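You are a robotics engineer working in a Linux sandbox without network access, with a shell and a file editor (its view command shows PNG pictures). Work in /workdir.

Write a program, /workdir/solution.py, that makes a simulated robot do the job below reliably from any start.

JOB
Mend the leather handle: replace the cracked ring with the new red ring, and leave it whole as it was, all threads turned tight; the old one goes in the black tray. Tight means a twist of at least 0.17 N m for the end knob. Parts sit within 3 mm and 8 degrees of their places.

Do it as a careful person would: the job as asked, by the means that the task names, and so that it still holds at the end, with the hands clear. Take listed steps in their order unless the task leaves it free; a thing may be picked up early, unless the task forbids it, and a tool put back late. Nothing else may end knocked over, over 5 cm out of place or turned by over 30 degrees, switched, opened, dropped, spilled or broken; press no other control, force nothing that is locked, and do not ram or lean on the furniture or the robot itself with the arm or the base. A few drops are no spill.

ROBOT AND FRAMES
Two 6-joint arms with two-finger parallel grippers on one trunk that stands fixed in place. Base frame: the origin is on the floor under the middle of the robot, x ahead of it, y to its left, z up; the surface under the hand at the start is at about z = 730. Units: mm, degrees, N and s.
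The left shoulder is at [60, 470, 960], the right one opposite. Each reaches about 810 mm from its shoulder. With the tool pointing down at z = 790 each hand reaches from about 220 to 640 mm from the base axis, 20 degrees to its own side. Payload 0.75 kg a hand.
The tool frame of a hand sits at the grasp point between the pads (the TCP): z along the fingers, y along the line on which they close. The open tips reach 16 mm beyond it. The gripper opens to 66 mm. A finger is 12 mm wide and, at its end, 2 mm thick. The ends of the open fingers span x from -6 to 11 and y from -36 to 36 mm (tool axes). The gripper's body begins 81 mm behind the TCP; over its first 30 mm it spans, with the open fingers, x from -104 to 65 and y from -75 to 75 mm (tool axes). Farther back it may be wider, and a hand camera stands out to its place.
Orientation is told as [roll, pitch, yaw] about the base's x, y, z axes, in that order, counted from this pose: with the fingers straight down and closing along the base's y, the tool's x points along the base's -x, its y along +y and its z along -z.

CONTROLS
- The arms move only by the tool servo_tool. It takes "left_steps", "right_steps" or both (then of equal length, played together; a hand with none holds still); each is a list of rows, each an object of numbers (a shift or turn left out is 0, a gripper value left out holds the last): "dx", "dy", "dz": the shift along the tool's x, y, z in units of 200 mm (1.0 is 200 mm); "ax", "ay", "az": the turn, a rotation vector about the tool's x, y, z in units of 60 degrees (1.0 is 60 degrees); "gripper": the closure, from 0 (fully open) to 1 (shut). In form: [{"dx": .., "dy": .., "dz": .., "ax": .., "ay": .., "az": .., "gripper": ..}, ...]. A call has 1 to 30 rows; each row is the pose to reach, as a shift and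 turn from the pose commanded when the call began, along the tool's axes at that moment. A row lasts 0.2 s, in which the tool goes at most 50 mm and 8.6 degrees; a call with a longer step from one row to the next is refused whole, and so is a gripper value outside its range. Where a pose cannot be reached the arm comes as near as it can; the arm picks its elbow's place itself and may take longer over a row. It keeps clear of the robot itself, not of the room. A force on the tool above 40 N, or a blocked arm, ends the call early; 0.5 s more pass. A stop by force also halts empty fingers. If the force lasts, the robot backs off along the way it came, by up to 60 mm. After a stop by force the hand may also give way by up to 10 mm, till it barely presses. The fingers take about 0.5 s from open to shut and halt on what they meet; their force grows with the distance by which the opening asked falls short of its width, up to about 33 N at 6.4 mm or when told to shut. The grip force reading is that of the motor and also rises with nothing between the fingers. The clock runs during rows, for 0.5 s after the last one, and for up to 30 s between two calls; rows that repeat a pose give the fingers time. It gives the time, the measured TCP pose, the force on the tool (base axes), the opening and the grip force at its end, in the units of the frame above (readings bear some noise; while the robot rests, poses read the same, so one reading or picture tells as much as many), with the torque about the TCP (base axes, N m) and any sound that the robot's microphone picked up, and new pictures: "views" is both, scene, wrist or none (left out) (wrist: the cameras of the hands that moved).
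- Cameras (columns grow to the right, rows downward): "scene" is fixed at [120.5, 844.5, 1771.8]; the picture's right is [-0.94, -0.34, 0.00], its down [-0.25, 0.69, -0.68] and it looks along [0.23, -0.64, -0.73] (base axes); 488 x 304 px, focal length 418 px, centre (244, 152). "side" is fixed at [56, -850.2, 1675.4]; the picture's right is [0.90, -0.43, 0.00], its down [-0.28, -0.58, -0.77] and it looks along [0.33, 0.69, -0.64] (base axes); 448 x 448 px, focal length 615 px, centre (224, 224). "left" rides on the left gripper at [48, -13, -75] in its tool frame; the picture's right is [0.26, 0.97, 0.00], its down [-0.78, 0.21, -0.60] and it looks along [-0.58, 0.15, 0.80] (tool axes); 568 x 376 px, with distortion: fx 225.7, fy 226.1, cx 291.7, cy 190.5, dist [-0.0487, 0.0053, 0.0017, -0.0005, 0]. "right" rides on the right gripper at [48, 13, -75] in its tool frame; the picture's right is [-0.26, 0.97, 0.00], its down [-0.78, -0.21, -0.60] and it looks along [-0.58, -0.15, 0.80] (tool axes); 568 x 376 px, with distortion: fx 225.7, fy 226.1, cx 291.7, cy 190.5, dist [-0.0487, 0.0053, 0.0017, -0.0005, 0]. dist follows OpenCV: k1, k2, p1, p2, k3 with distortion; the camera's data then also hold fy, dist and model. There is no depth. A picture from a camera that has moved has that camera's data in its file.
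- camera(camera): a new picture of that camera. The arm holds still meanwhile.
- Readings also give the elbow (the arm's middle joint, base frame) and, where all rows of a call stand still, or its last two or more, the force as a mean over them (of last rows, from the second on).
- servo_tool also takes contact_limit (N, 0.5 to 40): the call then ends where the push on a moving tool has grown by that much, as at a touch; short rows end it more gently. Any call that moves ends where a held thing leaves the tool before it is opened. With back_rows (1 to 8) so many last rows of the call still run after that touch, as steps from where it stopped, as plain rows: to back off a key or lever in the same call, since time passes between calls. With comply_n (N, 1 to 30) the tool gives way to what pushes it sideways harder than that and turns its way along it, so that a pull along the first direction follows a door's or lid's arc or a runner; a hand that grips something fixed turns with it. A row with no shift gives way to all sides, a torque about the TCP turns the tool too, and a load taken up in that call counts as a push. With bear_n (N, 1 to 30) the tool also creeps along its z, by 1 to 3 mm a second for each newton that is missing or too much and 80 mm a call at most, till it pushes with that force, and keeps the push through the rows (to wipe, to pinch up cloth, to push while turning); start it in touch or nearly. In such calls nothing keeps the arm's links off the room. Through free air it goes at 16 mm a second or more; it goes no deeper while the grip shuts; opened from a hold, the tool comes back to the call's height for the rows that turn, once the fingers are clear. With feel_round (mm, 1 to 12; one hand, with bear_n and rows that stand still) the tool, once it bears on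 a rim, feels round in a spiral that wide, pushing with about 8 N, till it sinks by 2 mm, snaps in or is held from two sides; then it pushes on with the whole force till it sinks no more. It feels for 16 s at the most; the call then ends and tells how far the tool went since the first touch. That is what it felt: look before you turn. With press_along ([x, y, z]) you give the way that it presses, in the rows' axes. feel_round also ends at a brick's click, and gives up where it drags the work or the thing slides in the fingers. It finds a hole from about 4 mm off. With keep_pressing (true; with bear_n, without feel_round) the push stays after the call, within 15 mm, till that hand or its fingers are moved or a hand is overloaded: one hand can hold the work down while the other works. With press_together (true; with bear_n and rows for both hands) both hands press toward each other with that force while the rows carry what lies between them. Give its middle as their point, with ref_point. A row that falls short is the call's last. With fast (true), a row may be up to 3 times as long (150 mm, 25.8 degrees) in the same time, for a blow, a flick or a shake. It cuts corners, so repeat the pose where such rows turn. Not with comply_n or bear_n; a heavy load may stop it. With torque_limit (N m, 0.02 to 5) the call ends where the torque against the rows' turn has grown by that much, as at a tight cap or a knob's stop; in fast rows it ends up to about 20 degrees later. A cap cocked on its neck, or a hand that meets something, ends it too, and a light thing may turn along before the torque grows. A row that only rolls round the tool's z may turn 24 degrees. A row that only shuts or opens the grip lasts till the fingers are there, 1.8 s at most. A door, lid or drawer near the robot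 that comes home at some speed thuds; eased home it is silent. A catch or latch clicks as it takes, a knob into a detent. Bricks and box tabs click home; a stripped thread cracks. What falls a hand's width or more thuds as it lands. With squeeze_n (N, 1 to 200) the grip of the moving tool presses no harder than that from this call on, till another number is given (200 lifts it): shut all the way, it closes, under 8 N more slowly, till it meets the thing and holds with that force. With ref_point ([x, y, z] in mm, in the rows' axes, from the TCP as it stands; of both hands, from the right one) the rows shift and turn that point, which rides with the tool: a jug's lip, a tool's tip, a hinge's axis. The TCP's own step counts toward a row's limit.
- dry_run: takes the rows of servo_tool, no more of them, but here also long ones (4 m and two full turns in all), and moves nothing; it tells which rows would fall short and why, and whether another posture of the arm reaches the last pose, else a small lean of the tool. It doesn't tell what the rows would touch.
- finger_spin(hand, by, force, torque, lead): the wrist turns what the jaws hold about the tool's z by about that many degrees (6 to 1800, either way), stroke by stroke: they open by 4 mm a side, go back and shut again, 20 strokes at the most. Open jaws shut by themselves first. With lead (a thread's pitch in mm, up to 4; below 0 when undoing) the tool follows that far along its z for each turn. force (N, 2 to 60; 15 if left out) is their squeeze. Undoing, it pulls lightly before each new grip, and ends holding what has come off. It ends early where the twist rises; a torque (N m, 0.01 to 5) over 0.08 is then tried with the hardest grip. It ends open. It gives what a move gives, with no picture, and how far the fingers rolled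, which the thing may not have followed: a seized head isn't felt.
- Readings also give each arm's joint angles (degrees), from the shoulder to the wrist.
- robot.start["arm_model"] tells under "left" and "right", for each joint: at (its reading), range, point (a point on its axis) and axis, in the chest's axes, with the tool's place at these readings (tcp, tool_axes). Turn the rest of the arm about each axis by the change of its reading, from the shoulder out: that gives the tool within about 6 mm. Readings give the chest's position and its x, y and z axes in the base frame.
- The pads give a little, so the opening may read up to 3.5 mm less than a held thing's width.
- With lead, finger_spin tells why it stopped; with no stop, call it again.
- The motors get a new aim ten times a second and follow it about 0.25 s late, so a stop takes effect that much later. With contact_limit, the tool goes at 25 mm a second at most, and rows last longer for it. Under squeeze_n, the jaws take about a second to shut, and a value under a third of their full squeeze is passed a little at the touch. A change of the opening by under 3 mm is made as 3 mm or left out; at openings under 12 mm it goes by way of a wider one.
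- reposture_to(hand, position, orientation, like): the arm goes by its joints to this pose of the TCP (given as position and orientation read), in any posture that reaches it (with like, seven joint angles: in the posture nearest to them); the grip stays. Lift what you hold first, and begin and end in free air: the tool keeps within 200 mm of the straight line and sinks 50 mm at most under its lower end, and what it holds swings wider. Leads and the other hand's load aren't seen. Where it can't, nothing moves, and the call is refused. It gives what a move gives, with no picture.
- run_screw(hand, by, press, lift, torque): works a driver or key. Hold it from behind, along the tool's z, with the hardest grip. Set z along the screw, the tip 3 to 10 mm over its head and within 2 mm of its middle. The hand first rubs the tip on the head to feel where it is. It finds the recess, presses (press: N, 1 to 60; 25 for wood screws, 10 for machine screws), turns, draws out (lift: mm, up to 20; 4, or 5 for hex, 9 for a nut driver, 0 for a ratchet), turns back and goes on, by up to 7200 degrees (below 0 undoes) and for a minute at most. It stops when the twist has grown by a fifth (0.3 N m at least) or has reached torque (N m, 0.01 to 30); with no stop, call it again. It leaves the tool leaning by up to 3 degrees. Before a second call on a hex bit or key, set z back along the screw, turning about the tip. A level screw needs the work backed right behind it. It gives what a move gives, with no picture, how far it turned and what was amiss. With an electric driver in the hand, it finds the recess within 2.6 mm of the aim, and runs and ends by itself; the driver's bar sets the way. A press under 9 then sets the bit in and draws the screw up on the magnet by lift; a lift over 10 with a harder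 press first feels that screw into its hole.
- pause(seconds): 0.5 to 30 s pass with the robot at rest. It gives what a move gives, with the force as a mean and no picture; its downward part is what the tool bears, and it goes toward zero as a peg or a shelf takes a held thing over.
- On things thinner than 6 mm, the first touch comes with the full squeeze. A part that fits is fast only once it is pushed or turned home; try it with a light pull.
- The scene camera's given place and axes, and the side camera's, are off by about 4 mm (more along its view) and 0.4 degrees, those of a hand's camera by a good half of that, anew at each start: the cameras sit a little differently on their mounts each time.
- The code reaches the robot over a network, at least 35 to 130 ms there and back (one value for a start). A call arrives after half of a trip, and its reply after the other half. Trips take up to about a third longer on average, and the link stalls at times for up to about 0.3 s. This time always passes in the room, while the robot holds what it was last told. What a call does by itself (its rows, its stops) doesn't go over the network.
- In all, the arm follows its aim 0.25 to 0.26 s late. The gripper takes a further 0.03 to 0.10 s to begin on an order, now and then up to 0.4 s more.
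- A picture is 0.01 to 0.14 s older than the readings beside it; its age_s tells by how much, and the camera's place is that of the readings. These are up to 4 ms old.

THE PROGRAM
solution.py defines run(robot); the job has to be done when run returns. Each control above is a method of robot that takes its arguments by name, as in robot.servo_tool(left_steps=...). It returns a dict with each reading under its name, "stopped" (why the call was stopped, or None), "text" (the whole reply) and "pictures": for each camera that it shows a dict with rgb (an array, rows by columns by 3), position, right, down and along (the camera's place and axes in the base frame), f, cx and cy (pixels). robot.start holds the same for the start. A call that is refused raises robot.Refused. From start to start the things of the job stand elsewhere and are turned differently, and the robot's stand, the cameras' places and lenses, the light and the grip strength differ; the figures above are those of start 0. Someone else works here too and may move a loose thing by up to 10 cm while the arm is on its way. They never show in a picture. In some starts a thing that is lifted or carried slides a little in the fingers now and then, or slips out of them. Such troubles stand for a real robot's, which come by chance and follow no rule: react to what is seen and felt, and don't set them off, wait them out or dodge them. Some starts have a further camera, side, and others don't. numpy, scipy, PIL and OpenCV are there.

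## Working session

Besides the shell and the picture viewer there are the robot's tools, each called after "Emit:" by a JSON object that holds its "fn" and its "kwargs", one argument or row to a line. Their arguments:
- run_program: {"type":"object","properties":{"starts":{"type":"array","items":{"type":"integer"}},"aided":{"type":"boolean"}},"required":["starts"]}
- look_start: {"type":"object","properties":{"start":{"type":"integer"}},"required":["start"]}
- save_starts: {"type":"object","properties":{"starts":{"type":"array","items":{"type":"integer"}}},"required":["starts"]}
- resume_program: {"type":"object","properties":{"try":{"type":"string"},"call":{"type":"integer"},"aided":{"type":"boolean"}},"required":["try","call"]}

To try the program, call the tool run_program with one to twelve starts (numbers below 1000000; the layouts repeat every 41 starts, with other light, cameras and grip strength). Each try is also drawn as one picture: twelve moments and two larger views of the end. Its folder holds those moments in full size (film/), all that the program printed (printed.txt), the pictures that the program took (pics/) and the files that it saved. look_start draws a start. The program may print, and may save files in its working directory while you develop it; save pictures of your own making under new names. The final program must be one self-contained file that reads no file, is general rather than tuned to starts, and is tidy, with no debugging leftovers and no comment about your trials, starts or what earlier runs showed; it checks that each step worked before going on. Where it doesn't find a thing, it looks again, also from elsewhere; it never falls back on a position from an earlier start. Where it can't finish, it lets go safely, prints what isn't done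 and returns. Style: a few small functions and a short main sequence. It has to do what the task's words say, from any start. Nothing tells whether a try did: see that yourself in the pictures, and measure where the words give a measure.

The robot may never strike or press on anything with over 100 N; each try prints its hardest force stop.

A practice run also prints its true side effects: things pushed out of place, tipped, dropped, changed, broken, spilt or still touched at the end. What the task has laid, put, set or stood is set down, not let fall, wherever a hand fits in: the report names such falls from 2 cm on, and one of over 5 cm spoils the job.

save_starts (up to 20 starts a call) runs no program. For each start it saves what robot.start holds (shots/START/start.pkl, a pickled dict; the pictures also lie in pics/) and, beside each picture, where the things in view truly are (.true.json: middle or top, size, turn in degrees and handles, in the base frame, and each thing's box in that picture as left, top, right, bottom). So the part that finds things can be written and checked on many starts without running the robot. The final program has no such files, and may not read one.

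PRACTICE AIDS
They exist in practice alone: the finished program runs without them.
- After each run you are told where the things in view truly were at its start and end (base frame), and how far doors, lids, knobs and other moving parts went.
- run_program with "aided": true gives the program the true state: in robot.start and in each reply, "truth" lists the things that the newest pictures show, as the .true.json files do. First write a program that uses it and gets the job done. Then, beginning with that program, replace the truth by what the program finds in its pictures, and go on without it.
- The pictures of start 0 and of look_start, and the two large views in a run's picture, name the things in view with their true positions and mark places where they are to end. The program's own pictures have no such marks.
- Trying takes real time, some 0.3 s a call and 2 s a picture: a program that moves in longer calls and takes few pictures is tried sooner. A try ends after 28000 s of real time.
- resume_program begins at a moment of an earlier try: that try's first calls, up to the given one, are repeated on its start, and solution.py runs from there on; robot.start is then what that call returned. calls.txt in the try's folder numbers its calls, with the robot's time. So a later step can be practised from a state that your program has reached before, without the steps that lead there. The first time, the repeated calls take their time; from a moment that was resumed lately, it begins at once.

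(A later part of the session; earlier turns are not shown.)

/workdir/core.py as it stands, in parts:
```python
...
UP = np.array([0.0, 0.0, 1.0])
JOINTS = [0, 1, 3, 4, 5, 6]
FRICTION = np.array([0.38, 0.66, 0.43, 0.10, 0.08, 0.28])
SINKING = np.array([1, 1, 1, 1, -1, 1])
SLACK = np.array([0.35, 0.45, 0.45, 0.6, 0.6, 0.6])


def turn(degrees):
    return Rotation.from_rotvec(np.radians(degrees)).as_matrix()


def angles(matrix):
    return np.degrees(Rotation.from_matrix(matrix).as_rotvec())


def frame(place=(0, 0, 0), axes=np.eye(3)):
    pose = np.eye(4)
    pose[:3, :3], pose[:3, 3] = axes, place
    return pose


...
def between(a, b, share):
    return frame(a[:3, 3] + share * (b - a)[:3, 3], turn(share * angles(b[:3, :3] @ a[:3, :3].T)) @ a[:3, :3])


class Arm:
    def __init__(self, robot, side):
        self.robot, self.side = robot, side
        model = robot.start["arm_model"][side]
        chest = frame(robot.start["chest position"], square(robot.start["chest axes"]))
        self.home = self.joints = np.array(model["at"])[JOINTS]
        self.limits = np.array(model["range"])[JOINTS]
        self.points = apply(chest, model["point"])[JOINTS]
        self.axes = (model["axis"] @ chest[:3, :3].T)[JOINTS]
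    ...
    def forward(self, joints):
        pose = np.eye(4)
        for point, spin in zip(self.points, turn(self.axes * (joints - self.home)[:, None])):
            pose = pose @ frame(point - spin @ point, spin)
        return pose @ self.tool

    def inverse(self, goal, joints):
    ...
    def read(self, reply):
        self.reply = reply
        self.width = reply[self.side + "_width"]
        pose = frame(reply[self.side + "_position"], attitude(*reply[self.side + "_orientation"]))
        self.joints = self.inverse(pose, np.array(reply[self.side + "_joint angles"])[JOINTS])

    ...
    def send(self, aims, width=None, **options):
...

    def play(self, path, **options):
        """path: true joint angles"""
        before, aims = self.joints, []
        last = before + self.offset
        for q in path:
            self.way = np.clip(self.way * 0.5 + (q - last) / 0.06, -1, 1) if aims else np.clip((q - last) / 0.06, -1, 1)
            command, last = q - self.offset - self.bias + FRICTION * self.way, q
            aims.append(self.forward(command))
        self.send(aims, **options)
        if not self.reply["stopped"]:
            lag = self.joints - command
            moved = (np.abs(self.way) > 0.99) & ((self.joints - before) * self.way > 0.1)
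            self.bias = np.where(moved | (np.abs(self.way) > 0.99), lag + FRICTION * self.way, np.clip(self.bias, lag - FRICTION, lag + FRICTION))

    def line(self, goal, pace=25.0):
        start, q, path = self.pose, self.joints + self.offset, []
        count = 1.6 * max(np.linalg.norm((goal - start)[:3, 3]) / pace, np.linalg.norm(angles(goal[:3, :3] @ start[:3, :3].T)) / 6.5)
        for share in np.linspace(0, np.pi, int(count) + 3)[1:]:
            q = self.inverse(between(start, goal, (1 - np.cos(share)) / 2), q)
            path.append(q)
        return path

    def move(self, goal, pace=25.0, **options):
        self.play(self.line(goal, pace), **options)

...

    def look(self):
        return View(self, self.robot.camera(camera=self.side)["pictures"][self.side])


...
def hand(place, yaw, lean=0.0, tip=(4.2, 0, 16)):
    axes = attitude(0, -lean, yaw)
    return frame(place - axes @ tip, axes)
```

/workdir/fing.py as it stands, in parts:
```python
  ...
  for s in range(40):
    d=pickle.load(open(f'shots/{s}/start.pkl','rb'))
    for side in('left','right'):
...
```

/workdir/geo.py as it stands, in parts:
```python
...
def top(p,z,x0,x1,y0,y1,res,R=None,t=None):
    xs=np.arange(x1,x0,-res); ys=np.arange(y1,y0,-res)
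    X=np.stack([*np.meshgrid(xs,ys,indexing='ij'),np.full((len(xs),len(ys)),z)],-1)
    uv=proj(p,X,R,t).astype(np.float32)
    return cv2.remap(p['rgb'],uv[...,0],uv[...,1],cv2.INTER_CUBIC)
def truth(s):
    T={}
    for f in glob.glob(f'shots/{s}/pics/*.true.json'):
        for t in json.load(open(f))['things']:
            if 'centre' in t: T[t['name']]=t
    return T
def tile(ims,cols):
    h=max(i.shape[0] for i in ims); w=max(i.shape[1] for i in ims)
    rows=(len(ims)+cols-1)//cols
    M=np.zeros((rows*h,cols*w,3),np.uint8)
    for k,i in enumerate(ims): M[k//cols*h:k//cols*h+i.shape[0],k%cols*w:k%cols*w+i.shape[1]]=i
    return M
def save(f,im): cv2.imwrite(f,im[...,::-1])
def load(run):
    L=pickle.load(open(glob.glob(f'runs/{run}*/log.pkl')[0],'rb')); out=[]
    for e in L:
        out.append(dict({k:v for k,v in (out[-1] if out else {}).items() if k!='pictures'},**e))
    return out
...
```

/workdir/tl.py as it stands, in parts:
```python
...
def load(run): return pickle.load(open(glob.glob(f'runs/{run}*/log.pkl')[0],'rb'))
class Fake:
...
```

View /workdir/v/a.png

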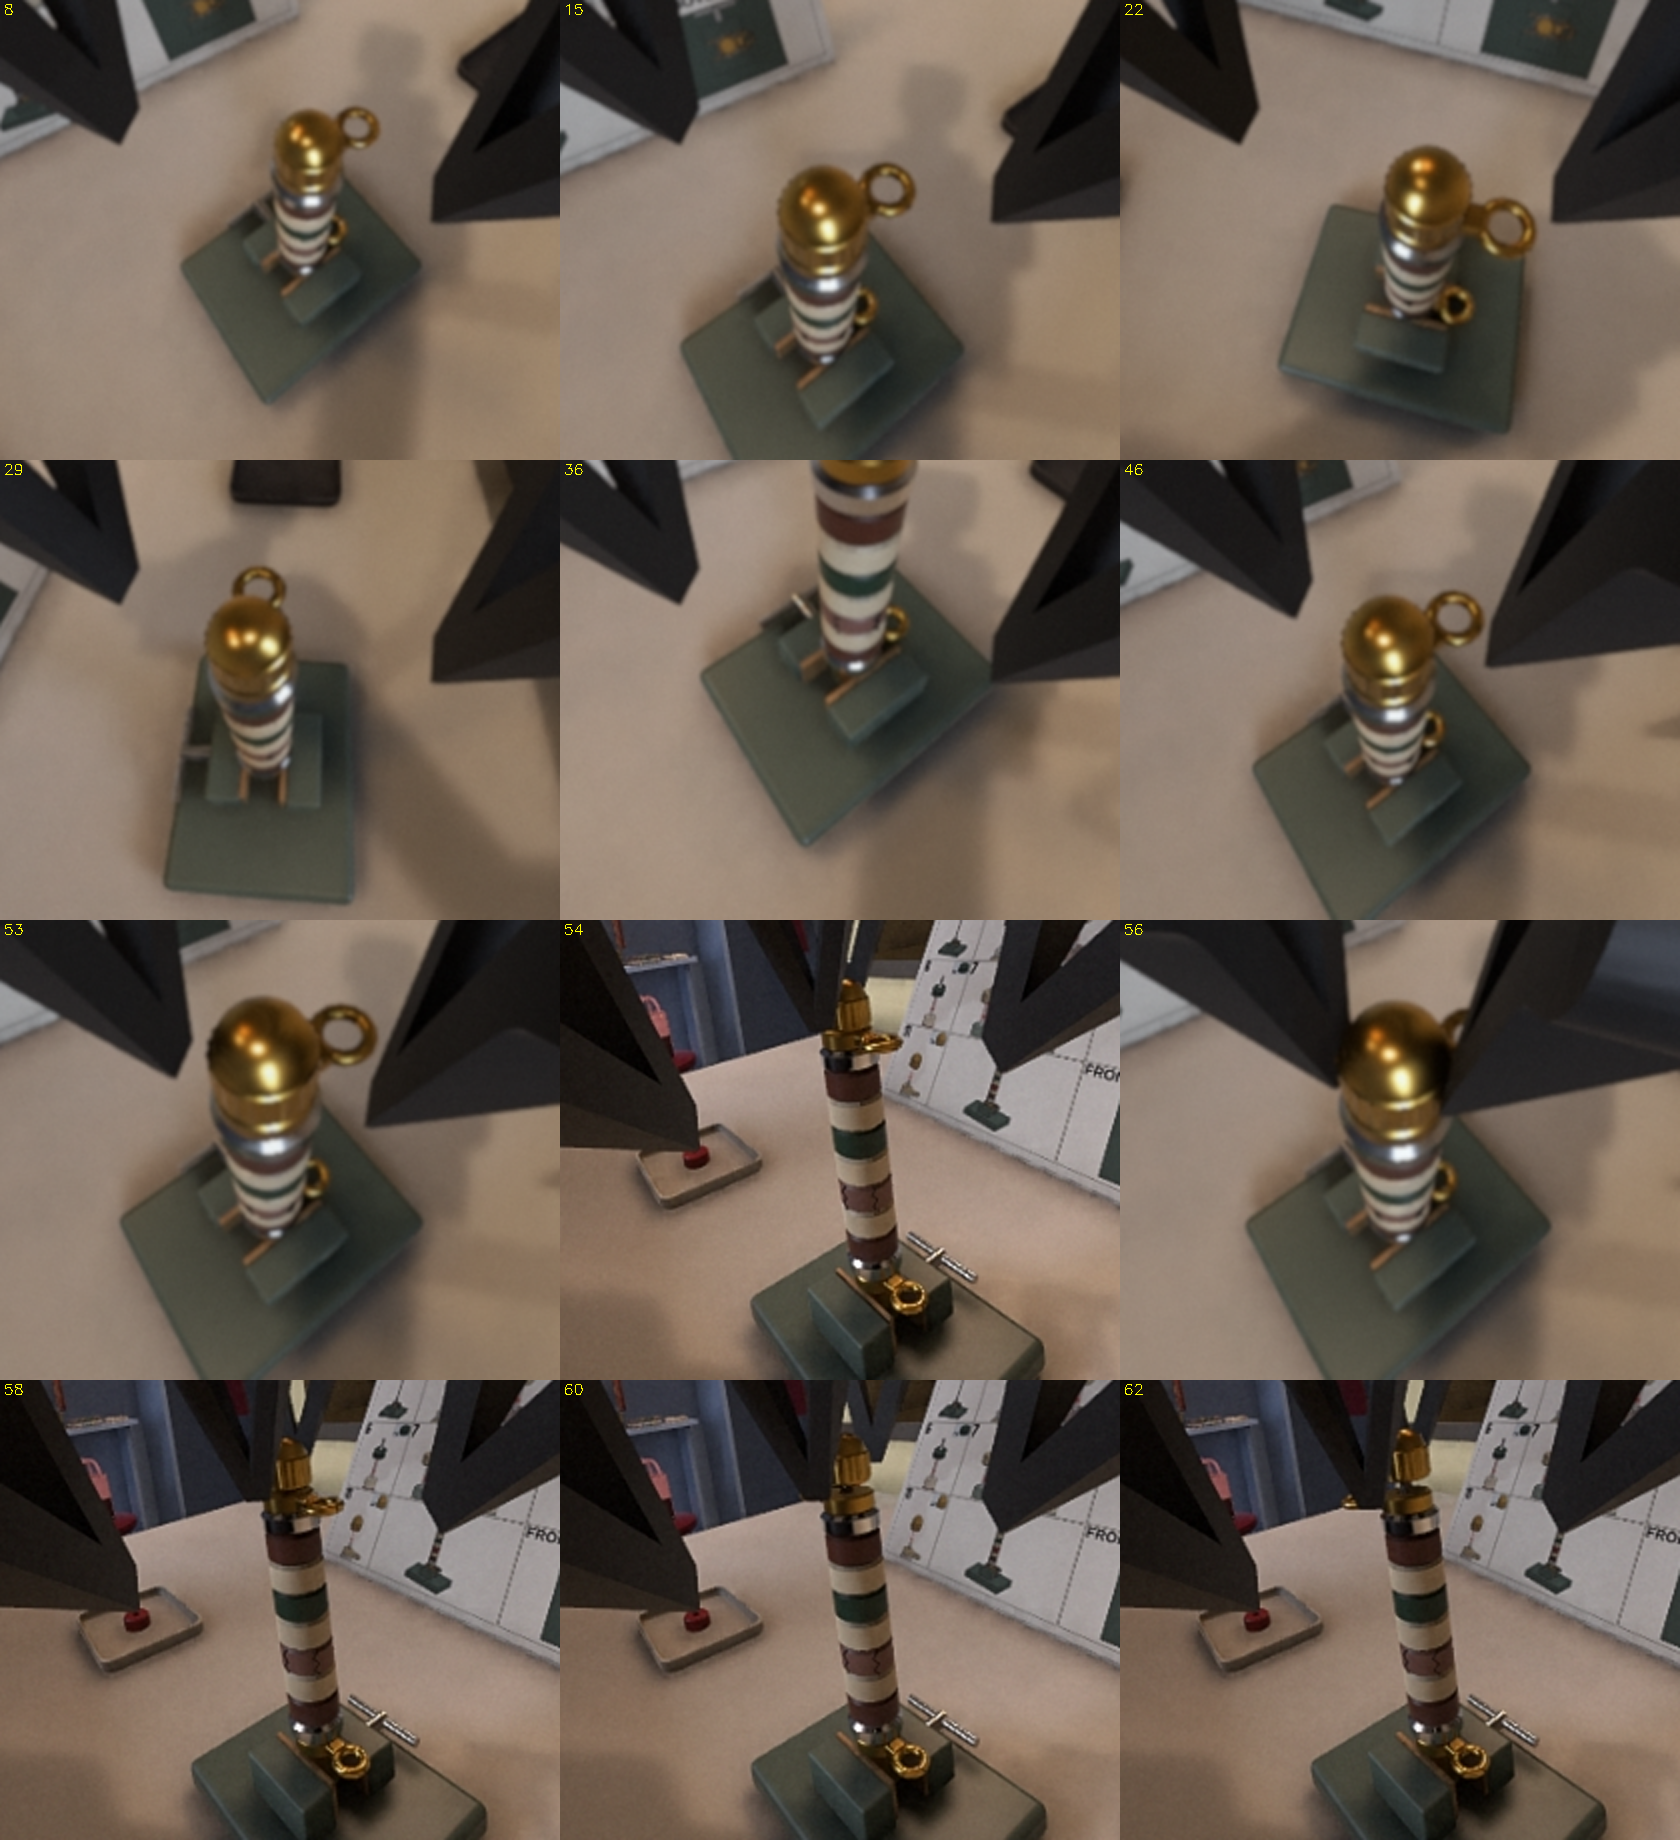

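```bash
cd /workdir && cat > lag.py <<'E'
import sys
from tl import *
np.set_printoptions(precision=2,suppress=True,linewidth=220)
L=load(sys.argv[1]); a=Arm(Fake(L),'left'); aim=a.aim.copy(); c0=a.joints.copy(); q0=a.joints.copy()
for i,e in enumerate(L):
    if e['call']!='servo_tool' or 'left_steps' not in e['args']: continue
    r=e['args']['left_steps'][-1]
    aim=aim@frame([r.get(k,0)*200 for k in('dx','dy','dz')],turn([r.get(k,0)*60 for k in('ax','ay','az')]))
    a.read(e); c=a.inverse(aim,a.joints)
    print(i,len(e['args']['left_steps']),'dc',np.clip(c-c0,-9,9),'dq',np.clip(a.joints-q0,-9,9),'lag',a.joints-c); c0=c; q0=a.joints
E
python3 lag.py 007; cat runs/007_start13/calls.txt | head -20
```

```text
2 14 dc [ 0.07  9.    5.19 -1.07 -9.   -9.  ] dq [ 0.44  9.    5.41 -1.17 -9.   -9.  ] lag [ 0.37 -0.24  0.22 -0.11  0.23  0.49]
3 2 dc [ 1.04  0.12  1.33  1.13 -0.87  1.07] dq [ 0.64  0.22  0.47  0.81 -0.88  0.45] lag [-0.03 -0.14 -0.63 -0.43  0.21 -0.13]
4 1 dc [-1.   -0.27  0.34  0.3  -0.17  0.24] dq [-0.63 -0.05  0.62  0.6  -0.36  0.29] lag [ 0.34  0.08 -0.35 -0.13  0.02 -0.08]
5 1 dc [ 1.14  0.3  -1.14 -0.5   0.36 -0.57] dq [ 0.54  0.08 -0.31 -0.1   0.43 -0.34] lag [-0.26 -0.15  0.49  0.27  0.09  0.15]
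6 1 dc [-0.92 -0.55  0.63 -0.2  -0.39  0.52] dq [-0.39  0.03 -0.31 -0.3   0.08  0.15] lag [ 0.27  0.43 -0.45  0.17  0.57 -0.22]
7 1 dc [ 0.99 -0.28  0.33  0.3  -0.32  0.14] dq [ 0.67 -0.04  0.58 -0.1  -0.74  0.59] lag [-0.05  0.67 -0.2  -0.23  0.14  0.22]
9 4 dc [-1.53  1.65  1.4   0.19 -9.   -1.7 ] dq [-1.33  0.75  1.14  0.41 -9.   -2.01] lag [ 0.15 -0.22 -0.47 -0.01  0.35 -0.09]
10 2 dc [ 1.74  0.62  0.8   0.81 -0.93  2.15] dq [ 1.52  0.6   0.91  0.56 -1.22  1.82] lag [-0.06 -0.24 -0.36 -0.26  0.06 -0.42]
11 1 dc [-1.2   0.15 -0.18  0.23  0.27 -0.55] dq [-1.03  0.25 -0.01  0.4   0.35  0.04] lag [ 0.1  -0.14 -0.18 -0.08  0.14  0.17]
12 1 dc [ 1.35 -1.42  0.04 -0.38 -0.4  -0.09] dq [ 1.16  0.01 -0.03 -0.4   0.02 -0.01] lag [-0.09  1.29 -0.25 -0.11  0.55  0.25]
13 1 dc [-1.32 -0.12  0.18  0.43 -0.25 -0.08] dq [-1.02 -0.35  0.09  0.32 -0.44 -0.13] lag [ 0.21  1.06 -0.33 -0.22  0.36  0.2 ]
14 1 dc [ 1.22  1.55 -0.66 -0.29  0.35  0.59] dq [0.67 0.23 0.03 0.09 0.14 0.14] lag [-0.34 -0.26  0.35  0.15  0.16 -0.25]
16 14 dc [-1.91 -0.11 -3.08 -0.91  6.67  9.  ] dq [-1.24  0.92 -3.28 -1.05  6.75  9.  ] lag [ 0.33  0.76  0.15  0.02  0.24 -0.47]
17 2 dc [ 1.27  1.38  1.77  0.85 -0.96  0.83] dq [ 0.87  0.43  0.96  0.44 -0.73  1.19] lag [-0.08 -0.19 -0.65 -0.39  0.47 -0.11]
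18 1 dc [-1.01  0.06  0.08  0.53 -0.25 -0.74] dq [-0.62  0.04  0.18  0.5  -0.33 -0.12] lag [ 0.32 -0.22 -0.56 -0.42  0.39  0.51]
19 1 dc [ 1.13 -0.38 -0.96 -0.03  0.24 -0.06] dq [ 0.52  0.04 -0.06  0.31  0.   -0.54] lag [-0.29  0.21  0.34 -0.08  0.15  0.03]
20 1 dc [-0.91 -0.43  0.1  -0.28  0.08  1.04] dq [-0.27 -0.02  0.07 -0.16  0.09  0.77] lag [ 0.35  0.61  0.31  0.04  0.16 -0.25]
21 1 dc [ 0.88  0.27 -0.14 -0.12 -0.1  -0.84] dq [ 0.23 -0.01 -0.41 -0.    0.28 -0.27] lag [-0.29  0.33  0.04  0.16  0.55  0.33]
23 26 dc [-0.26 -1.27 -0.41 -1.19  0.83 -9.  ] dq [ 0.22 -0.83 -0.17 -1.32  0.61 -9.  ] lag [0.19 0.77 0.28 0.04 0.33 0.35]
24 2 dc [ 0.95  1.78  1.05  1.05 -0.82  1.27] dq [ 0.56  0.78  0.15  0.9  -0.79  0.47] lag [-0.21 -0.22 -0.63 -0.11  0.35 -0.45]
25 1 dc [-0.25  0.14  0.18  0.12 -0.03  0.41] dq [-0.02 -0.03  0.7   0.04 -0.46  0.56] lag [ 0.03 -0.4  -0.11 -0.19 -0.08 -0.3 ]
26 1 dc [ 0.13  0.17 -1.38  0.09  0.42 -0.71] dq [ 0.03  0.21 -0.51  0.    0.31 -0.07] lag [-0.07 -0.36  0.76 -0.28 -0.19  0.33]
27 1 dc [-0.16 -1.08  0.4   0.08  0.11 -0.08] dq [ 0.02 -0.02 -0.07  0.16  0.1  -0.41] lag [ 0.11  0.7   0.29 -0.2  -0.19 -0.  ]
28 1 dc [-0.14  0.22  0.46 -0.27 -0.07  0.89] dq [ 0.01  0.04 -0.07 -0.24  0.08  0.56] lag [ 0.26  0.53 -0.24 -0.17 -0.05 -0.33]
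30 14 dc [-1.31 -3.98  9.   -0.65 -9.    9.  ] dq [-1.28 -3.56  9.   -0.63 -9.    9.  ] lag [ 0.29  0.95 -0.57 -0.15  0.28 -0.04]
31 2 dc [ 1.44  1.86  0.88  0.9  -1.03  0.43] dq [ 1.01  0.56  1.    0.75 -1.36  0.18] lag [-0.14 -0.35 -0.45 -0.31 -0.05 -0.29]
32 1 dc [-0.98  0.12 -0.35  0.13  0.31  0.43] dq [-0.61  0.11  0.32  0.43  0.16  0.31] lag [ 0.24 -0.36  0.23 -0.01 -0.2  -0.41]
33 1 dc [ 1.15 -0.54 -0.5  -0.5  -0.11  0.12] dq [ 0.92  0.11 -0.25 -0.57  0.14  0.66] lag [ 0.01  0.28  0.47 -0.08  0.05  0.14]
34 1 dc [-1.29 -0.77 -0.03  0.47 -0.16 -1.1 ] dq [-1.12 -0.08 -0.35  0.35  0.14 -0.97] lag [ 0.18  0.98  0.15 -0.2   0.35  0.27]
35 1 dc [ 1.35  0.44  0.83 -0.28 -0.29  0.99] dq [ 1.02  0.03  0.01 -0.24 -0.44  0.52] lag [-0.15  0.56 -0.68 -0.15  0.2  -0.2 ]
37 5 dc [-1.18 -4.29 -6.87  0.32  9.   -0.14] dq [-0.9  -3.91 -5.64  0.47  9.   -0.09] lag [ 0.14  0.95  0.55  0.   -0.27 -0.15]
39 2 dc [ 0.  0. -0. -0.  0.  0.] dq [ 0.02 -0.13  0.03 -0.    0.1   0.02] lag [ 0.15  0.82  0.58  0.   -0.17 -0.14]
40 4 dc [-0.07  9.   -9.   -1.23  3.64 -1.29] dq [ 0.03  8.25 -9.   -0.99  3.97 -1.08] lag [ 0.25 -0.25  0.3   0.24  0.16  0.08]
41 2 dc [ 1.06  0.42  1.65  0.68 -1.31  1.56] dq [ 0.54  0.38  1.02  0.37 -1.5   1.05] lag [-0.27 -0.29 -0.33 -0.08 -0.03 -0.44]
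42 1 dc [-0.89  0.17 -0.95  0.3   0.33  0.14] dq [-0.21  0.17 -0.03 -0.    0.26  0.19] lag [ 0.41 -0.3   0.58 -0.38 -0.1  -0.38]
43 1 dc [ 0.84 -0.63 -0.04  0.3  -0.24 -0.6 ] dq [ 0.27  0.02 -0.29  0.3  -0.13 -0.  ] lag [-0.17  0.36  0.33 -0.38  0.01  0.21]
44 1 dc [-0.94 -0.25  0.85 -0.1   0.19 -0.02] dq [-0.54 -0.05  0.05  0.1   0.5   0.04] lag [ 0.23  0.56 -0.47 -0.18  0.32  0.27]
45 1 dc [ 1.12  0.53  0.19 -0.1  -0.45 -0.09] dq [ 0.57  0.03  0.45  0.11 -0.77 -0.27] lag [-0.33  0.05 -0.21  0.03  0.    0.09]
47 3 dc [-1.49  0.89  2.4  -1.11 -3.33 -0.72] dq [-1.04  0.77  1.77 -0.77 -2.72 -0.88] lag [ 0.12 -0.07 -0.85  0.37  0.61 -0.07]
48 2 dc [ 1.49  0.31  1.18  0.58 -1.33  1.44] dq [ 1.32  0.11  1.34 -0.15 -1.46  1.25] lag [-0.05 -0.26 -0.69 -0.36  0.48 -0.26]
49 1 dc [-1.24  0.33 -0.63  0.71 -0.04 -0.75] dq [-0.76  0.62 -0.    0.53 -0.02 -0.02] lag [ 0.43  0.03 -0.06 -0.55  0.5   0.47]
50 1 dc [ 1.04 -1.61  0.02  0.19  0.02 -0.17] dq [ 0.59 -0.19 -0.09  0.42 -0.12 -0.23] lag [-0.02  1.44 -0.17 -0.31  0.37  0.4 ]
51 1 dc [-1.07 -0.1   0.59 -0.43  0.12  0.62] dq [-1.03 -0.51  0.4   0.11 -0.08 -0.17] lag [ 0.02  1.03 -0.36  0.23  0.17 -0.39]
52 1 dc [ 1.48  1.74 -1.19 -0.34  0.17  0.23] dq [ 1.15  0.36 -0.4  -0.32  0.13  0.25] lag [-0.3  -0.34  0.43  0.25  0.13 -0.37]
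55 2 dc [-0. -0.  0.  0. -0. -0.] dq [-0.34  0.2  -0.27 -0.41  0.07 -0.02] lag [-0.65 -0.14  0.16 -0.17  0.2  -0.39]
66 10 dc [-0.02 -2.55 -5.68 -0.96  7.    0.23] dq [-0.03 -2.08 -3.51  0.05  5.48 -9.  ] lag [ -0.65   0.33   2.33   0.84  -1.32 -32.77]
1 4.4 s servo_tool
2 7.7 s servo_tool
3 8.7 s servo_tool
4 9.5 s servo_tool
5 10.2 s servo_tool
6 11.0 s servo_tool
7 11.7 s servo_tool
8 11.8 s camera
9 13.3 s servo_tool
10 14.2 s servo_tool
11 15.0 s servo_tool
12 15.8 s servo_tool
13 16.5 s servo_tool
14 17.3 s servo_tool
15 17.3 s camera
16 20.8 s servo_tool
17 21.8 s servo_tool
18 22.5 s servo_tool
19 23.3 s servo_tool
20 24.0 s servo_tool
```

```bash
cd /workdir && cat > e6.py <<'E'
def main(robot):
    L=Arm(robot,'left'); R=Arm(robot,'right')
    R.move(hand([300,-300,1030],0))
    g=hand([420,150,960],-42); L.move(g); q=L.inverse(g,L.joints); print(L.limits.tolist(), q)
    S=SINKING*np.array([1,1.4,1.2,1,1,1])
    pats={'A':[q-S*k for k in (1.5,1.5,.7,0)],'Arev':[q+S*k for k in (1.5,1.5,.7,0)],'B':[q-S*k for k in (1.5,1.5,.8,.5,.3,.2,.1,.05,0)],'D':[q],
     'C':[q-S*k for k in (1.2,1.2,-1,-1,.8,.8,-.65,-.65,.5,.5,-.4,-.4,.3,.3,-.2,-.2,.1,.1,0)],
     'E':[L.inverse(frame(k*UP)@g,q) for k in (15,15,10,7,4,2,1,0)],
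     'F':[q-S*k for k in (1.5,1.5,.8,.4,.2,0,0,.3)]}
    for n,p in pats.items():
        E=[];Q=[]
        for i in range(10):
            L.send([L.forward(x) for x in p]); P=np.linalg.inv(g)@L.pose; E.append(np.r_[P[:3,3],angles(P[:3,:3])]); Q.append(L.joints-q)
        print(n,'lag',np.mean(Q,0),'sd',np.std(Q,0),'tool sd',np.std(E,0))
E
cat core.py e6.py dev.py > solution.py
```

```text
(no output)
```

Emit:
{"fn": "run_program", "kwargs": {
  "starts": [7,13,4],
  "aided": true
}}

```text
start 7: the program ran to its end; ended at 154 s after 72 calls; force stops 0; side effects: none; picture: runs/008_start7/film.png
truly, at the start (base frame, mm): handle vice middle [443.0, 122.0, 825.0], turned -85.0 degrees; brown ring middle [442.0, 122.0, 801.0], turned -85.0 degrees; cream ring middle [442.0, 122.0, 815.0], turned -85.0 degrees; red ring middle [370.0, 391.0, 741.0], turned -86.0 degrees; cream ring middle [442.0, 122.0, 843.0], turned -85.0 degrees; green ring middle [442.0, 122.0, 857.0], turned -85.0 degrees; cream ring middle [442.0, 122.0, 871.0], turned -85.0 degrees; brown ring middle [442.0, 122.0, 885.0], turned -85.0 degrees; ferrule middle [442.0, 122.0, 897.0], turned -85.0 degrees; strap lug middle [443.0, 112.0, 906.0], turned -85.0 degrees; end knob middle [442.0, 122.0, 921.0], turned -85.0 degrees; cracked ring middle [442.0, 122.0, 829.0], turned -85.0 degrees; black tray top [374.0, -199.0, 734.0], turned -90.0 degrees; spares tray middle [370.0, 391.0, 737.0], turned -86.0 degrees; black tray middle [374.0, -199.0, 737.0], turned -90.0 degrees; leaflet middle [717.0, 128.0, 863.0], turned -83.0 degrees
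truly, at the end (base frame, mm): handle vice middle [443.0, 122.0, 825.0], turned -85.0 degrees; brown ring middle [442.0, 122.0, 801.0], turned -85.0 degrees; cream ring middle [442.0, 122.0, 815.0], turned -85.0 degrees; red ring middle [370.0, 391.0, 741.0], turned -86.0 degrees; cream ring middle [442.0, 122.0, 843.0], turned -85.0 degrees; green ring middle [442.0, 122.0, 857.0], turned -85.0 degrees; cream ring middle [442.0, 122.0, 871.0], turned -85.0 degrees; brown ring middle [442.0, 122.0, 885.0], turned -85.0 degrees; ferrule middle [442.0, 122.0, 897.0], turned -85.0 degrees; strap lug middle [443.0, 112.0, 906.0], turned -85.0 degrees; end knob middle [442.0, 122.0, 921.0], turned -85.0 degrees; cracked ring middle [442.0, 122.0, 829.0], turned -85.0 degrees; black tray top [374.0, -199.0, 734.0], turned -90.0 degrees; leaflet middle [717.0, 128.0, 863.0], turned -83.0 degrees; black tray middle [374.0, -199.0, 737.0], turned -90.0 degrees; spares tray middle [370.0, 391.0, 737.0], turned -86.0 degrees
[[-175.0, 175.0], [-104.0, 70.0], [2.0, 178.0], [-175.0, 175.0], [-105.0, 126.0], [-175.0, 175.0]] [41.66 26.47 68.57  0.   85.02 -0.39]
A lag [-0.27 -0.35 -0.44 -0.19  0.05 -0.18] sd [0.06 0.14 0.27 0.11 0.24 0.11] tool sd [0.5  0.51 0.7  0.11 0.09 0.06]
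Arev lag [0.2  1.19 0.35 0.1  0.03 0.25] sd [0.06 0.11 0.13 0.11 0.16 0.12] tool sd [0.4  0.58 0.73 0.11 0.11 0.1 ]
B lag [-0.32 -0.27 -0.43 -0.25  0.1  -0.15] sd [0.05 0.12 0.2  0.08 0.21 0.11] tool sd [0.31 0.36 0.34 0.08 0.13 0.11]
D lag [-0.31 -0.32 -0.36 -0.2   0.08 -0.1 ] sd [0.   0.   0.   0.   0.01 0.  ] tool sd [0.   0.   0.03 0.   0.   0.  ]
C lag [-0.04  0.54 -0.28 -0.16  0.16 -0.07] sd [0.11 0.16 0.29 0.09 0.16 0.11] tool sd [0.94 0.88 1.19 0.09 0.22 0.07]
E lag [-0.08  0.18 -0.54  0.    0.15 -0.18] sd [0.01 0.02 0.12 0.   0.08 0.01] tool sd [0.25 0.08 0.55 0.   0.05 0.  ]
F lag [-0.35 -0.24 -0.48 -0.26  0.44 -0.22] sd [0.07 0.08 0.18 0.09 0.15 0.13] tool sd [0.87 0.37 0.58 0.09 0.18 0.09]

start 13: the program ran to its end; ended at 153 s after 72 calls; force stops 0; side effects: none; picture: runs/008_start13/film.png
truly, at the start (base frame, mm): handle vice middle [360.0, 105.0, 825.0], turned -90.0 degrees; brown ring middle [359.0, 105.0, 801.0], turned -90.0 degrees; cream ring middle [359.0, 105.0, 815.0], turned -90.0 degrees; red ring middle [347.0, 381.0, 741.0], turned -90.0 degrees; cream ring middle [359.0, 105.0, 843.0], turned -90.0 degrees; green ring middle [359.0, 105.0, 857.0], turned -90.0 degrees; cream ring middle [359.0, 105.0, 871.0], turned -90.0 degrees; brown ring middle [359.0, 105.0, 885.0], turned -90.0 degrees; ferrule middle [359.0, 105.0, 897.0], turned -90.0 degrees; strap lug middle [359.0, 94.0, 906.0], turned -90.0 degrees; end knob middle [359.0, 105.0, 921.0], turned -90.0 degrees; cracked ring middle [359.0, 105.0, 829.0], turned -90.0 degrees; black tray top [360.0, -165.0, 734.0], turned -90.0 degrees; black tray middle [360.0, -165.0, 737.0], turned -90.0 degrees; spares tray middle [347.0, 381.0, 737.0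], turned -90.0 degrees
truly, at the end (base frame, mm): handle vice middle [360.0, 105.0, 825.0], turned -90.0 degrees; brown ring middle [359.0, 105.0, 801.0], turned -90.0 degrees; cream ring middle [359.0, 105.0, 815.0], turned -90.0 degrees; red ring middle [347.0, 381.0, 741.0], turned -90.0 degrees; cream ring middle [359.0, 105.0, 843.0], turned -90.0 degrees; green ring middle [359.0, 105.0, 857.0], turned -90.0 degrees; cream ring middle [359.0, 105.0, 871.0], turned -90.0 degrees; brown ring middle [359.0, 105.0, 885.0], turned -90.0 degrees; ferrule middle [359.0, 105.0, 897.0], turned -90.0 degrees; strap lug middle [359.0, 94.0, 906.0], turned -90.0 degrees; end knob middle [359.0, 105.0, 921.0], turned -90.0 degrees; cracked ring middle [359.0, 105.0, 829.0], turned -90.0 degrees; black tray top [360.0, -165.0, 734.0], turned -90.0 degrees; leaflet middle [661.0, 156.0, 863.0], turned -96.0 degrees; black tray middle [360.0, -165.0, 737.0], turned -90.0 degrees; spares tray middle [347.0, 381.0, 737.0], turned -90.0 degrees
[[-175.0, 175.0], [-104.0, 70.0], [2.0, 178.0], [-175.0, 175.0], [-105.0, 126.0], [-175.0, 175.0]] [41.63 26.51 68.5  -0.01 85.03 -0.41]
A lag [-0.21 -0.15 -0.64  0.03  0.31 -0.23] sd [0.11 0.17 0.4  0.08 0.29 0.2 ] tool sd [0.82 0.79 0.87 0.08 0.13 0.12]
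Arev lag [0.18 1.25 0.26 0.21 0.23 0.22] sd [0.1  0.13 0.25 0.07 0.17 0.12] tool sd [0.58 0.83 0.85 0.07 0.08 0.08]
B lag [-0.25 -0.17 -0.47 -0.09  0.22 -0.23] sd [0.09 0.11 0.15 0.14 0.11 0.17] tool sd [0.5  0.51 0.82 0.14 0.14 0.14]
D lag [-0.38 -0.05 -0.56  0.2   0.22 -0.19] sd [0.   0.01 0.02 0.   0.01 0.  ] tool sd [0.04 0.03 0.04 0.   0.   0.  ]
C lag [-0.06  0.53 -0.08  0.15  0.31 -0.1 ] sd [0.1  0.26 0.34 0.1  0.27 0.12] tool sd [0.94 0.68 1.17 0.1  0.14 0.09]
E lag [-0.25  0.66 -0.72  0.3   0.42 -0.18] sd [0.01 0.03 0.17 0.   0.1  0.01] tool sd [0.36 0.11 0.85 0.   0.08 0.  ]
F lag [-0.29 -0.2  -0.56 -0.03  0.52 -0.26] sd [0.08 0.1  0.14 0.13 0.18 0.18] tool sd [0.62 0.4  0.51 0.13 0.16 0.14]

start 4: the program ran to its end; ended at 158 s after 72 calls; force stops 0; side effects: none; picture: runs/008_start4/film.png
truly, at the start (base frame, mm): handle vice middle [428.0, 228.0, 825.0], turned -84.0 degrees; brown ring middle [427.0, 228.0, 801.0], turned -84.0 degrees; cream ring middle [427.0, 228.0, 815.0], turned -84.0 degrees; red ring middle [365.0, 487.0, 741.0], turned -82.0 degrees; cream ring middle [427.0, 228.0, 843.0], turned -84.0 degrees; green ring middle [427.0, 228.0, 857.0], turned -84.0 degrees; cream ring middle [427.0, 228.0, 871.0], turned -84.0 degrees; brown ring middle [427.0, 228.0, 885.0], turned -84.0 degrees; ferrule middle [427.0, 228.0, 897.0], turned -84.0 degrees; strap lug middle [428.0, 218.0, 906.0], turned -84.0 degrees; end knob middle [427.0, 228.0, 921.0], turned -84.0 degrees; cracked ring middle [427.0, 228.0, 829.0], turned -84.0 degrees; black tray top [431.0, -85.0, 734.0], turned -91.0 degrees; black tray middle [431.0, -85.0, 737.0], turned -91.0 degrees; spares tray middle [365.0, 487.0, 737.0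], turned -82.0 degrees
truly, at the end (base frame, mm): handle vice middle [428.0, 228.0, 825.0], turned -84.0 degrees; brown ring middle [427.0, 228.0, 801.0], turned -84.0 degrees; cream ring middle [427.0, 228.0, 815.0], turned -84.0 degrees; red ring middle [365.0, 487.0, 741.0], turned -82.0 degrees; cream ring middle [427.0, 228.0, 843.0], turned -84.0 degrees; green ring middle [427.0, 228.0, 857.0], turned -84.0 degrees; cream ring middle [427.0, 228.0, 871.0], turned -84.0 degrees; brown ring middle [427.0, 228.0, 885.0], turned -84.0 degrees; ferrule middle [427.0, 228.0, 897.0], turned -84.0 degrees; strap lug middle [428.0, 218.0, 906.0], turned -84.0 degrees; end knob middle [427.0, 228.0, 921.0], turned -84.0 degrees; cracked ring middle [427.0, 228.0, 829.0], turned -84.0 degrees; black tray top [431.0, -85.0, 734.0], turned -91.0 degrees; leaflet middle [712.0, 122.0, 863.0], turned -88.0 degrees; black tray middle [431.0, -85.0, 737.0], turned -91.0 degrees; spares tray middle [365.0, 487.0, 737.0], turned -82.0 degrees
[[-175.0, 175.0], [-104.0, 70.0], [2.0, 178.0], [-175.0, 175.0], [-105.0, 126.0], [-175.0, 175.0]] [41.64 26.49 68.47 -0.   85.09 -0.4 ]
A lag [-0.05  0.06 -0.7  -0.77  0.47 -0.02] sd [0.03 0.21 0.21 0.08 0.15 0.04] tool sd [0.57 0.32 0.88 0.08 0.14 0.05]
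Arev lag [ 0.22  1.53  0.13 -0.3   0.34  0.27] sd [0.09 0.2  0.42 0.1  0.33 0.13] tool sd [0.66 0.65 0.73 0.1  0.12 0.09]
B lag [-0.23  0.03 -0.49 -0.61  0.35 -0.2 ] sd [0.05 0.15 0.18 0.09 0.2  0.05] tool sd [0.4  0.31 0.68 0.09 0.21 0.04]
D lag [-0.27 -0.13 -0.33 -0.6   0.25 -0.32] sd [0. 0. 0. 0. 0. 0.] tool sd [0. 0. 0. 0. 0. 0.]
C lag [ 0.02  0.82 -0.23 -0.46  0.29  0.02] sd [0.09 0.18 0.29 0.07 0.24 0.11] tool sd [0.98 0.74 1.45 0.07 0.2  0.09]
E lag [ 0.06  0.64 -0.55 -0.4   0.29  0.09] sd [0.01 0.04 0.16 0.   0.1  0.01] tool sd [0.35 0.07 0.68 0.   0.07 0.  ]
F lag [-0.18 -0.01 -0.56 -0.68  0.57 -0.16] sd [0.05 0.09 0.16 0.07 0.09 0.1 ] tool sd [0.78 0.53 0.63 0.07 0.16 0.06]
```

```bash
cd /workdir && cat > lay.py <<'E'
from geo import *
ims=[]
rows=[]
for s in range(40):
    T=truth(s); v=T['handle vice']; k=np.array(T['end knob']['centre'][:2]) if 'end knob' in T else np.array(v['centre'][:2])
    f=lambda n:(np.round(np.array(T[n]['centre'][:2])-k),T[n]['yaw']) if n in T else None
    print(s,k,v['yaw'],'tray',f('spares tray'),'black',f('black tray'),'leaf',f('leaflet'),[n for n in T if n not in('handle vice','end knob','spares tray','black tray','leaflet','strap lug','ferrule') and 'ring' not in n])
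    if s in (0,4,7,13,20,25):
        S=pickle.load(open(f'shots/{s}/start.pkl','rb'))
        im=top(S['pictures']['scene'],730,50,900,-500,800,2.5)
        for x in range(100,900,100): cv2.line(im,(0,int((900-x)/2.5)),(8,int((900-x)/2.5)),(255,255,0)); cv2.putText(im,str(x),(10,int((900-x)/2.5)),0,.3,(255,255,0))
        for y in range(-400,800,100): cv2.putText(im,'|'+str(y),(int((800-y)/2.5),10),0,.3,(255,255,0))
        ims.append(im)
print(T['leaflet'])
save('v/a.png',tile(ims,3))
E
rm -f v/a.png; python3 lay.py
```

```text
0 [485.  67.] -98.0 tray (array([-46., 266.]), -68.0) black (array([ -14., -305.]), -87.0) leaf None []
1 [373.  63.] -96.0 tray (array([-31., 284.]), -77.0) black (array([  46., -303.]), -101.0) leaf None []
2 [504. 116.] -101.0 tray (array([-35., 278.]), -100.0) black (array([ -36., -305.]), -90.0) leaf None []
3 [399. 218.] -108.0 tray (array([-90., 280.]), -92.0) black None leaf None []
4 [427. 228.] -84.0 tray (array([-62., 259.]), -82.0) black (array([   4., -313.]), -91.0) leaf None []
5 [431.  18.] -87.0 tray (array([-58., 285.]), -66.0) black (array([   6., -306.]), -77.0) leaf None []
6 [387. 224.] -90.0 tray (array([-75., 262.]), -81.0) black (array([  14., -322.]), -77.0) leaf None []
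7 [442. 122.] -85.0 tray (array([-72., 269.]), -86.0) black (array([ -68., -321.]), -90.0) leaf (array([275.,   6.]), -83.0) []
8 [455. 115.] -101.0 tray (array([-93., 295.]), -84.0) black (array([ -40., -298.]), -91.0) leaf None []
9 [383. 122.] -114.0 tray (array([-35., 284.]), -93.0) black (array([  39., -320.]), -75.0) leaf (array([ 267., -113.]), -89.0) []
10 [384.   9.] -87.0 tray (array([-30., 287.]), -67.0) black (array([  -8., -302.]), -85.0) leaf None []
11 [477.  78.] -96.0 tray (array([-63., 250.]), -97.0) black (array([  -2., -311.]), -95.0) leaf None []
12 [490.  78.] -92.0 tray None black (array([ -14., -318.]), -97.0) leaf None []
13 [359. 105.] -90.0 tray (array([-12., 276.]), -90.0) black (array([   1., -270.]), -90.0) leaf None []
14 [480.  76.] -85.0 tray (array([-55., 270.]), -86.0) black (array([   6., -311.]), -88.0) leaf None []
15 [441.  79.] -87.0 tray (array([-56., 283.]), -104.0) black (array([ -11., -315.]), -92.0) leaf None []
16 [490. 126.] -95.0 tray (array([ -6., 270.]), -109.0) black (array([ -14., -317.]), -99.0) leaf None []
17 [532. 174.] -90.0 tray None black (array([ -14., -304.]), -88.0) leaf None []
18 [425. 112.] -84.0 tray (array([-59., 297.]), -75.0) black (array([  -2., -290.]), -89.0) leaf None []
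19 [519. 221.] -94.0 tray (array([-60., 272.]), -115.0) black (array([  16., -316.]), -98.0) leaf None []
20 [400. 120.] -93.0 tray (array([-73., 260.]), -95.0) black (array([ -21., -318.]), -111.0) leaf None []
21 [370.   8.] -94.0 tray (array([-21., 298.]), -99.0) black (array([  20., -297.]), -90.0) leaf (array([299., -54.]), -90.0) []
22 [409. 105.] -90.0 tray (array([ -4., 302.]), -119.0) black (array([  44., -291.]), -89.0) leaf None []
23 [385. 220.] -87.0 tray (array([-84., 286.]), -98.0) black None leaf None []
24 [390. 161.] -83.0 tray (array([-10., 262.]), -86.0) black (array([  11., -302.]), -73.0) leaf (array([285.,  47.]), -96.0) []
25 [447. 112.] -98.0 tray (array([-59., 278.]), -94.0) black (array([ -37., -277.]), -90.0) leaf (array([271.,  67.]), -89.0) []
26 [480. 226.] -87.0 tray (array([-77., 252.]), -95.0) black None leaf None []
27 [412. 165.] -79.0 tray (array([-89., 287.]), -63.0) black (array([  -7., -308.]), -101.0) leaf (array([237.,  13.]), -92.0) []
28 [359. 105.] -90.0 tray (array([ 19., 296.]), -71.0) black (array([  35., -293.]), -92.0) leaf (array([319.,  -5.]), -92.0) []
29 [375. 178.] -80.0 tray (array([-46., 263.]), -83.0) black (array([  14., -327.]), -92.0) leaf None []
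30 [405. 168.] -86.0 tray None black (array([ -10., -316.]), -87.0) leaf None []
31 [364. 120.] -85.0 tray (array([-63., 269.]), -113.0) black (array([  22., -316.]), -83.0) leaf (array([292., -41.]), -87.0) []
32 [491. 166.] -90.0 tray (array([-89., 273.]), -84.0) black (array([  22., -301.]), -83.0) leaf None []
33 [520. 210.] -87.0 tray None black (array([  33., -298.]), -88.0) leaf None []
34 [412. 125.] -87.0 tray None black (array([ -52., -290.]), -90.0) leaf None []
35 [386. 221.] -108.0 tray None black (array([  -3., -300.]), -86.0) leaf (array([ 274., -122.]), -86.0) []
36 [435. 120.] -94.0 tray None black (array([  -6., -305.]), -102.0) leaf None []
37 [402.  70.] -92.0 tray (array([-92., 258.]), -77.0) black (array([  -9., -314.]), -83.0) leaf None []
38 [397. 120.] -77.0 tray (array([-14., 265.]), -89.0) black (array([ -17., -313.]), -87.0) leaf (array([ 258., -109.]), -93.0) []
39 [448. 123.] -94.0 tray (array([-33., 267.]), -68.0) black (array([ -24., -314.]), -103.0) leaf None []Traceback (most recent call last):
  File "/workdir/lay.py", line 14, in <module>
    print(T['leaflet'])
          ~^^^^^^^^^^^
KeyError: 'leaflet'
```

View /workdir/v/a.png

```text
The path /workdir/v/a.png does not exist. Please provide a valid path.
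```

```bash
cd /workdir && sed -i "s/^print(T\['leaflet'\])/print(truth(27)['leaflet'])/; s/(0,4,7,13,20,25)/(0,4,19,13,27,21)/" lay.py; python3 lay.py | tail -1
```

```text
{'name': 'leaflet', 'centre': [649.0, 178.0, 863.0], 'size': [420.0, 193.0, 265.0], 'yaw': -92.0, 'tilt': 0, 'foot_top_z': [730.0, 995.0], 'box': [39, 104, 312, 313]}
```

View /workdir/v/a.png

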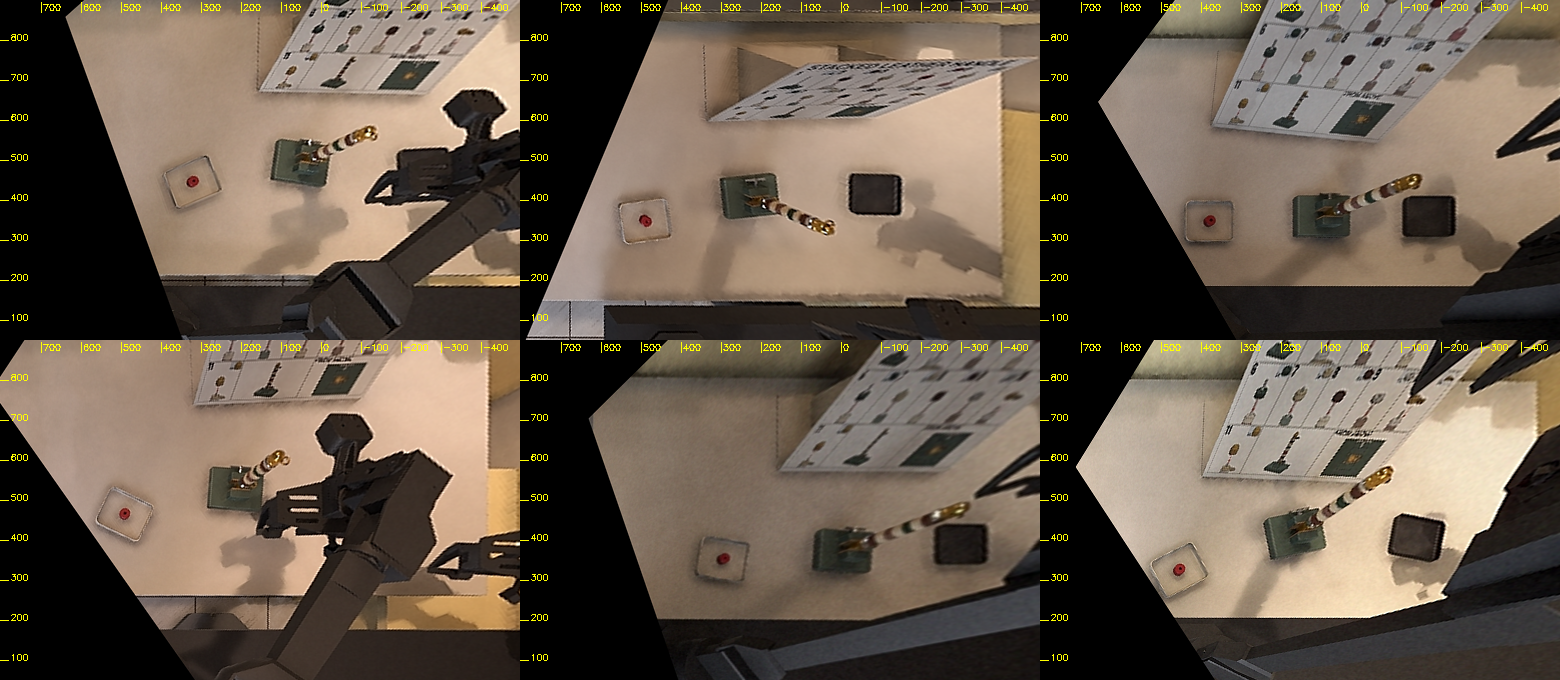

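```bash
cd /workdir && python3 - <<'E'
import re
s=open('core.py').read()
s=s.replace("FRICTION = np.array([0.38, 0.66, 0.43, 0.10, 0.08, 0.28])","FRICTION = np.array([0.22, 0.72, 0.42, 0.13, 0.03, 0.2])")
s=s.replace("SLACK = np.array([0.35, 0.45, 0.45, 0.6, 0.6, 0.6])\n","")
a=s.index("    def play("); b=s.index("    def look(")
s=s[:a]+'''    def play(self, path, free=True, **options):
        """Follow true joint angles, leading each joint by its friction; in free air, learn its sag."""
        start, way, aims = self.pose, 0, []
        for q, last in zip(path, [self.joints + self.offset] + path):
            way = np.clip(way * 0.6 + (q - last) / 0.05, -1, 1)
            command = q - self.offset - self.bias + FRICTION * way
            aims.append(self.forward(command))
        self.send(aims, **options)
        if free and not self.reply["stopped"]:
            lag = self.joints - command
            seen = np.where(np.abs(way) == 1, lag + FRICTION * way, np.clip(self.bias, lag - FRICTION, lag + FRICTION))
            self.bias += (seen - self.bias) * min(0.9, 0.45 + np.linalg.norm(self.pose - start) / 200)

    def line(self, goal, pace=25.0):
        start = self.pose
        count = 1.6 * max(np.linalg.norm((goal - start)[:3, 3]) / pace, np.linalg.norm(angles(goal[:3, :3] @ start[:3, :3].T)) / 6.5)
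        return self.trace([between(start, goal, share) for share in ease(count)])

    def trace(self, poses):
        path = [self.joints + self.offset]
        for pose in poses:
            path.append(self.inverse(pose, path[-1]))
        return path[1:]

    def move(self, goal, pace=30.0, **options):
        self.play(self.line(goal, pace), **options)

    def settle(self, goal, tolerance=1.0, pace=30.0):
        """Come to rest at goal, always from the same side of each joint's backlash."""
        *path, target = self.line(goal, pace)
        path = [q - SINKING * (i + 1) / len(path) for i, q in enumerate(path)]
        for _ in range(6):
            self.play(path + [target - SINKING * k for k in (1, 1, 0.6, 0.3, 0.12, 0)])
            if np.linalg.norm((self.pose - goal)[:3, 3] * [1, 1, 0.6]) < tolerance:
                break
            path, tolerance = [], tolerance * 1.1

    def grip(self, width, **options):
        """Take the load off the arm, then set the opening."""
        rest = self.forward(self.joints - self.bias)
        self.send([rest] * 3, width, **options)

'''+s[b:]
s=s.replace("class Arm:",'''def ease(count):
    return (1 - np.cos(np.linspace(0, np.pi, int(count) + 3)[1:])) / 2


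class Arm:''')
s=s.replace("SINKING = np.array([1, 1, 1, 1, -1, 1])","SINKING = np.array([0.45, 0.4, 0.45, 0.7, -0.85, 0.6])")
open('core.py','w').write(s)
E
cat > t8.py <<'E'
from tl import *
np.set_printoptions(precision=2)
L=load('007'); a=Arm(Fake(L),'left')
print(a.points,a.axes)
for p in ([420,150,960],[350,300,735],[450,500,735]):
    q=a.inverse(hand(p,-42),a.joints); print(q)
    for j in range(6): print(j,(a.forward(q-SINKING*np.eye(6)[j])-a.forward(q))[:3,3])
    print((a.forward(q-SINKING)-a.forward(q))[:3,3], a.inverse(frame(-10*UP)@hand(p,-42),q)-q)
E
python3 t8.py
```

```text
[[  60.   470.1  912.1]
 [  60.   470.1  960.1]
 [ 118.8  400.4 1252. ]
 [ 245.6  249.9 1287.7]
 [ 309.   174.6 1305.5]
 [ 307.5  176.4 1200.8]] [[ 0.    0.   -1.  ]
 [ 0.76  0.64  0.  ]
 [ 0.76  0.64  0.  ]
 [-0.63  0.75 -0.18]
 [ 0.76  0.64 -0.  ]
 [ 0.01 -0.02  1.  ]]
[41.63 26.51 68.5  -0.01 85.03 -0.41]
0 [ 2.52  2.86 -0.  ]
1 [-0.09  0.08  3.39]
2 [ 1.32 -1.17  2.35]
3 [1.62 1.82 0.01]
4 [-2.21  1.97  0.02]
5 [-0. -0.  0.]
[3.12 5.57 5.75] [-0.    0.23  1.55 -0.   -1.78  0.  ]
[ 30.52  25.35 122.83  -0.03  31.86 -11.5 ]
0 [1.35 2.31 0.  ]
1 [ 1.25 -0.74  2.38]
2 [ 3.07 -1.81  1.26]
3 [0.66 1.11 0.  ]
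4 [-2.55  1.51  0.02]
5 [-0. -0.  0.]
[3.79 2.42 3.65] [-0.    1.73 -0.1  -0.   -1.63  0.  ]
[ -3.94  31.37 110.02  -0.07  38.63 -45.94]
0 [-0.22  3.09  0.  ]
1 [1.45 0.1  2.76]
2 [3.4  0.23 1.48]
3 [-0.1   1.52  0.01]
4 [-2.96 -0.2   0.02]
5 [-0. -0.  0.]
[1.54 4.78 4.25] [ 0.    1.5  -0.09 -0.   -1.41  0.  ]
```

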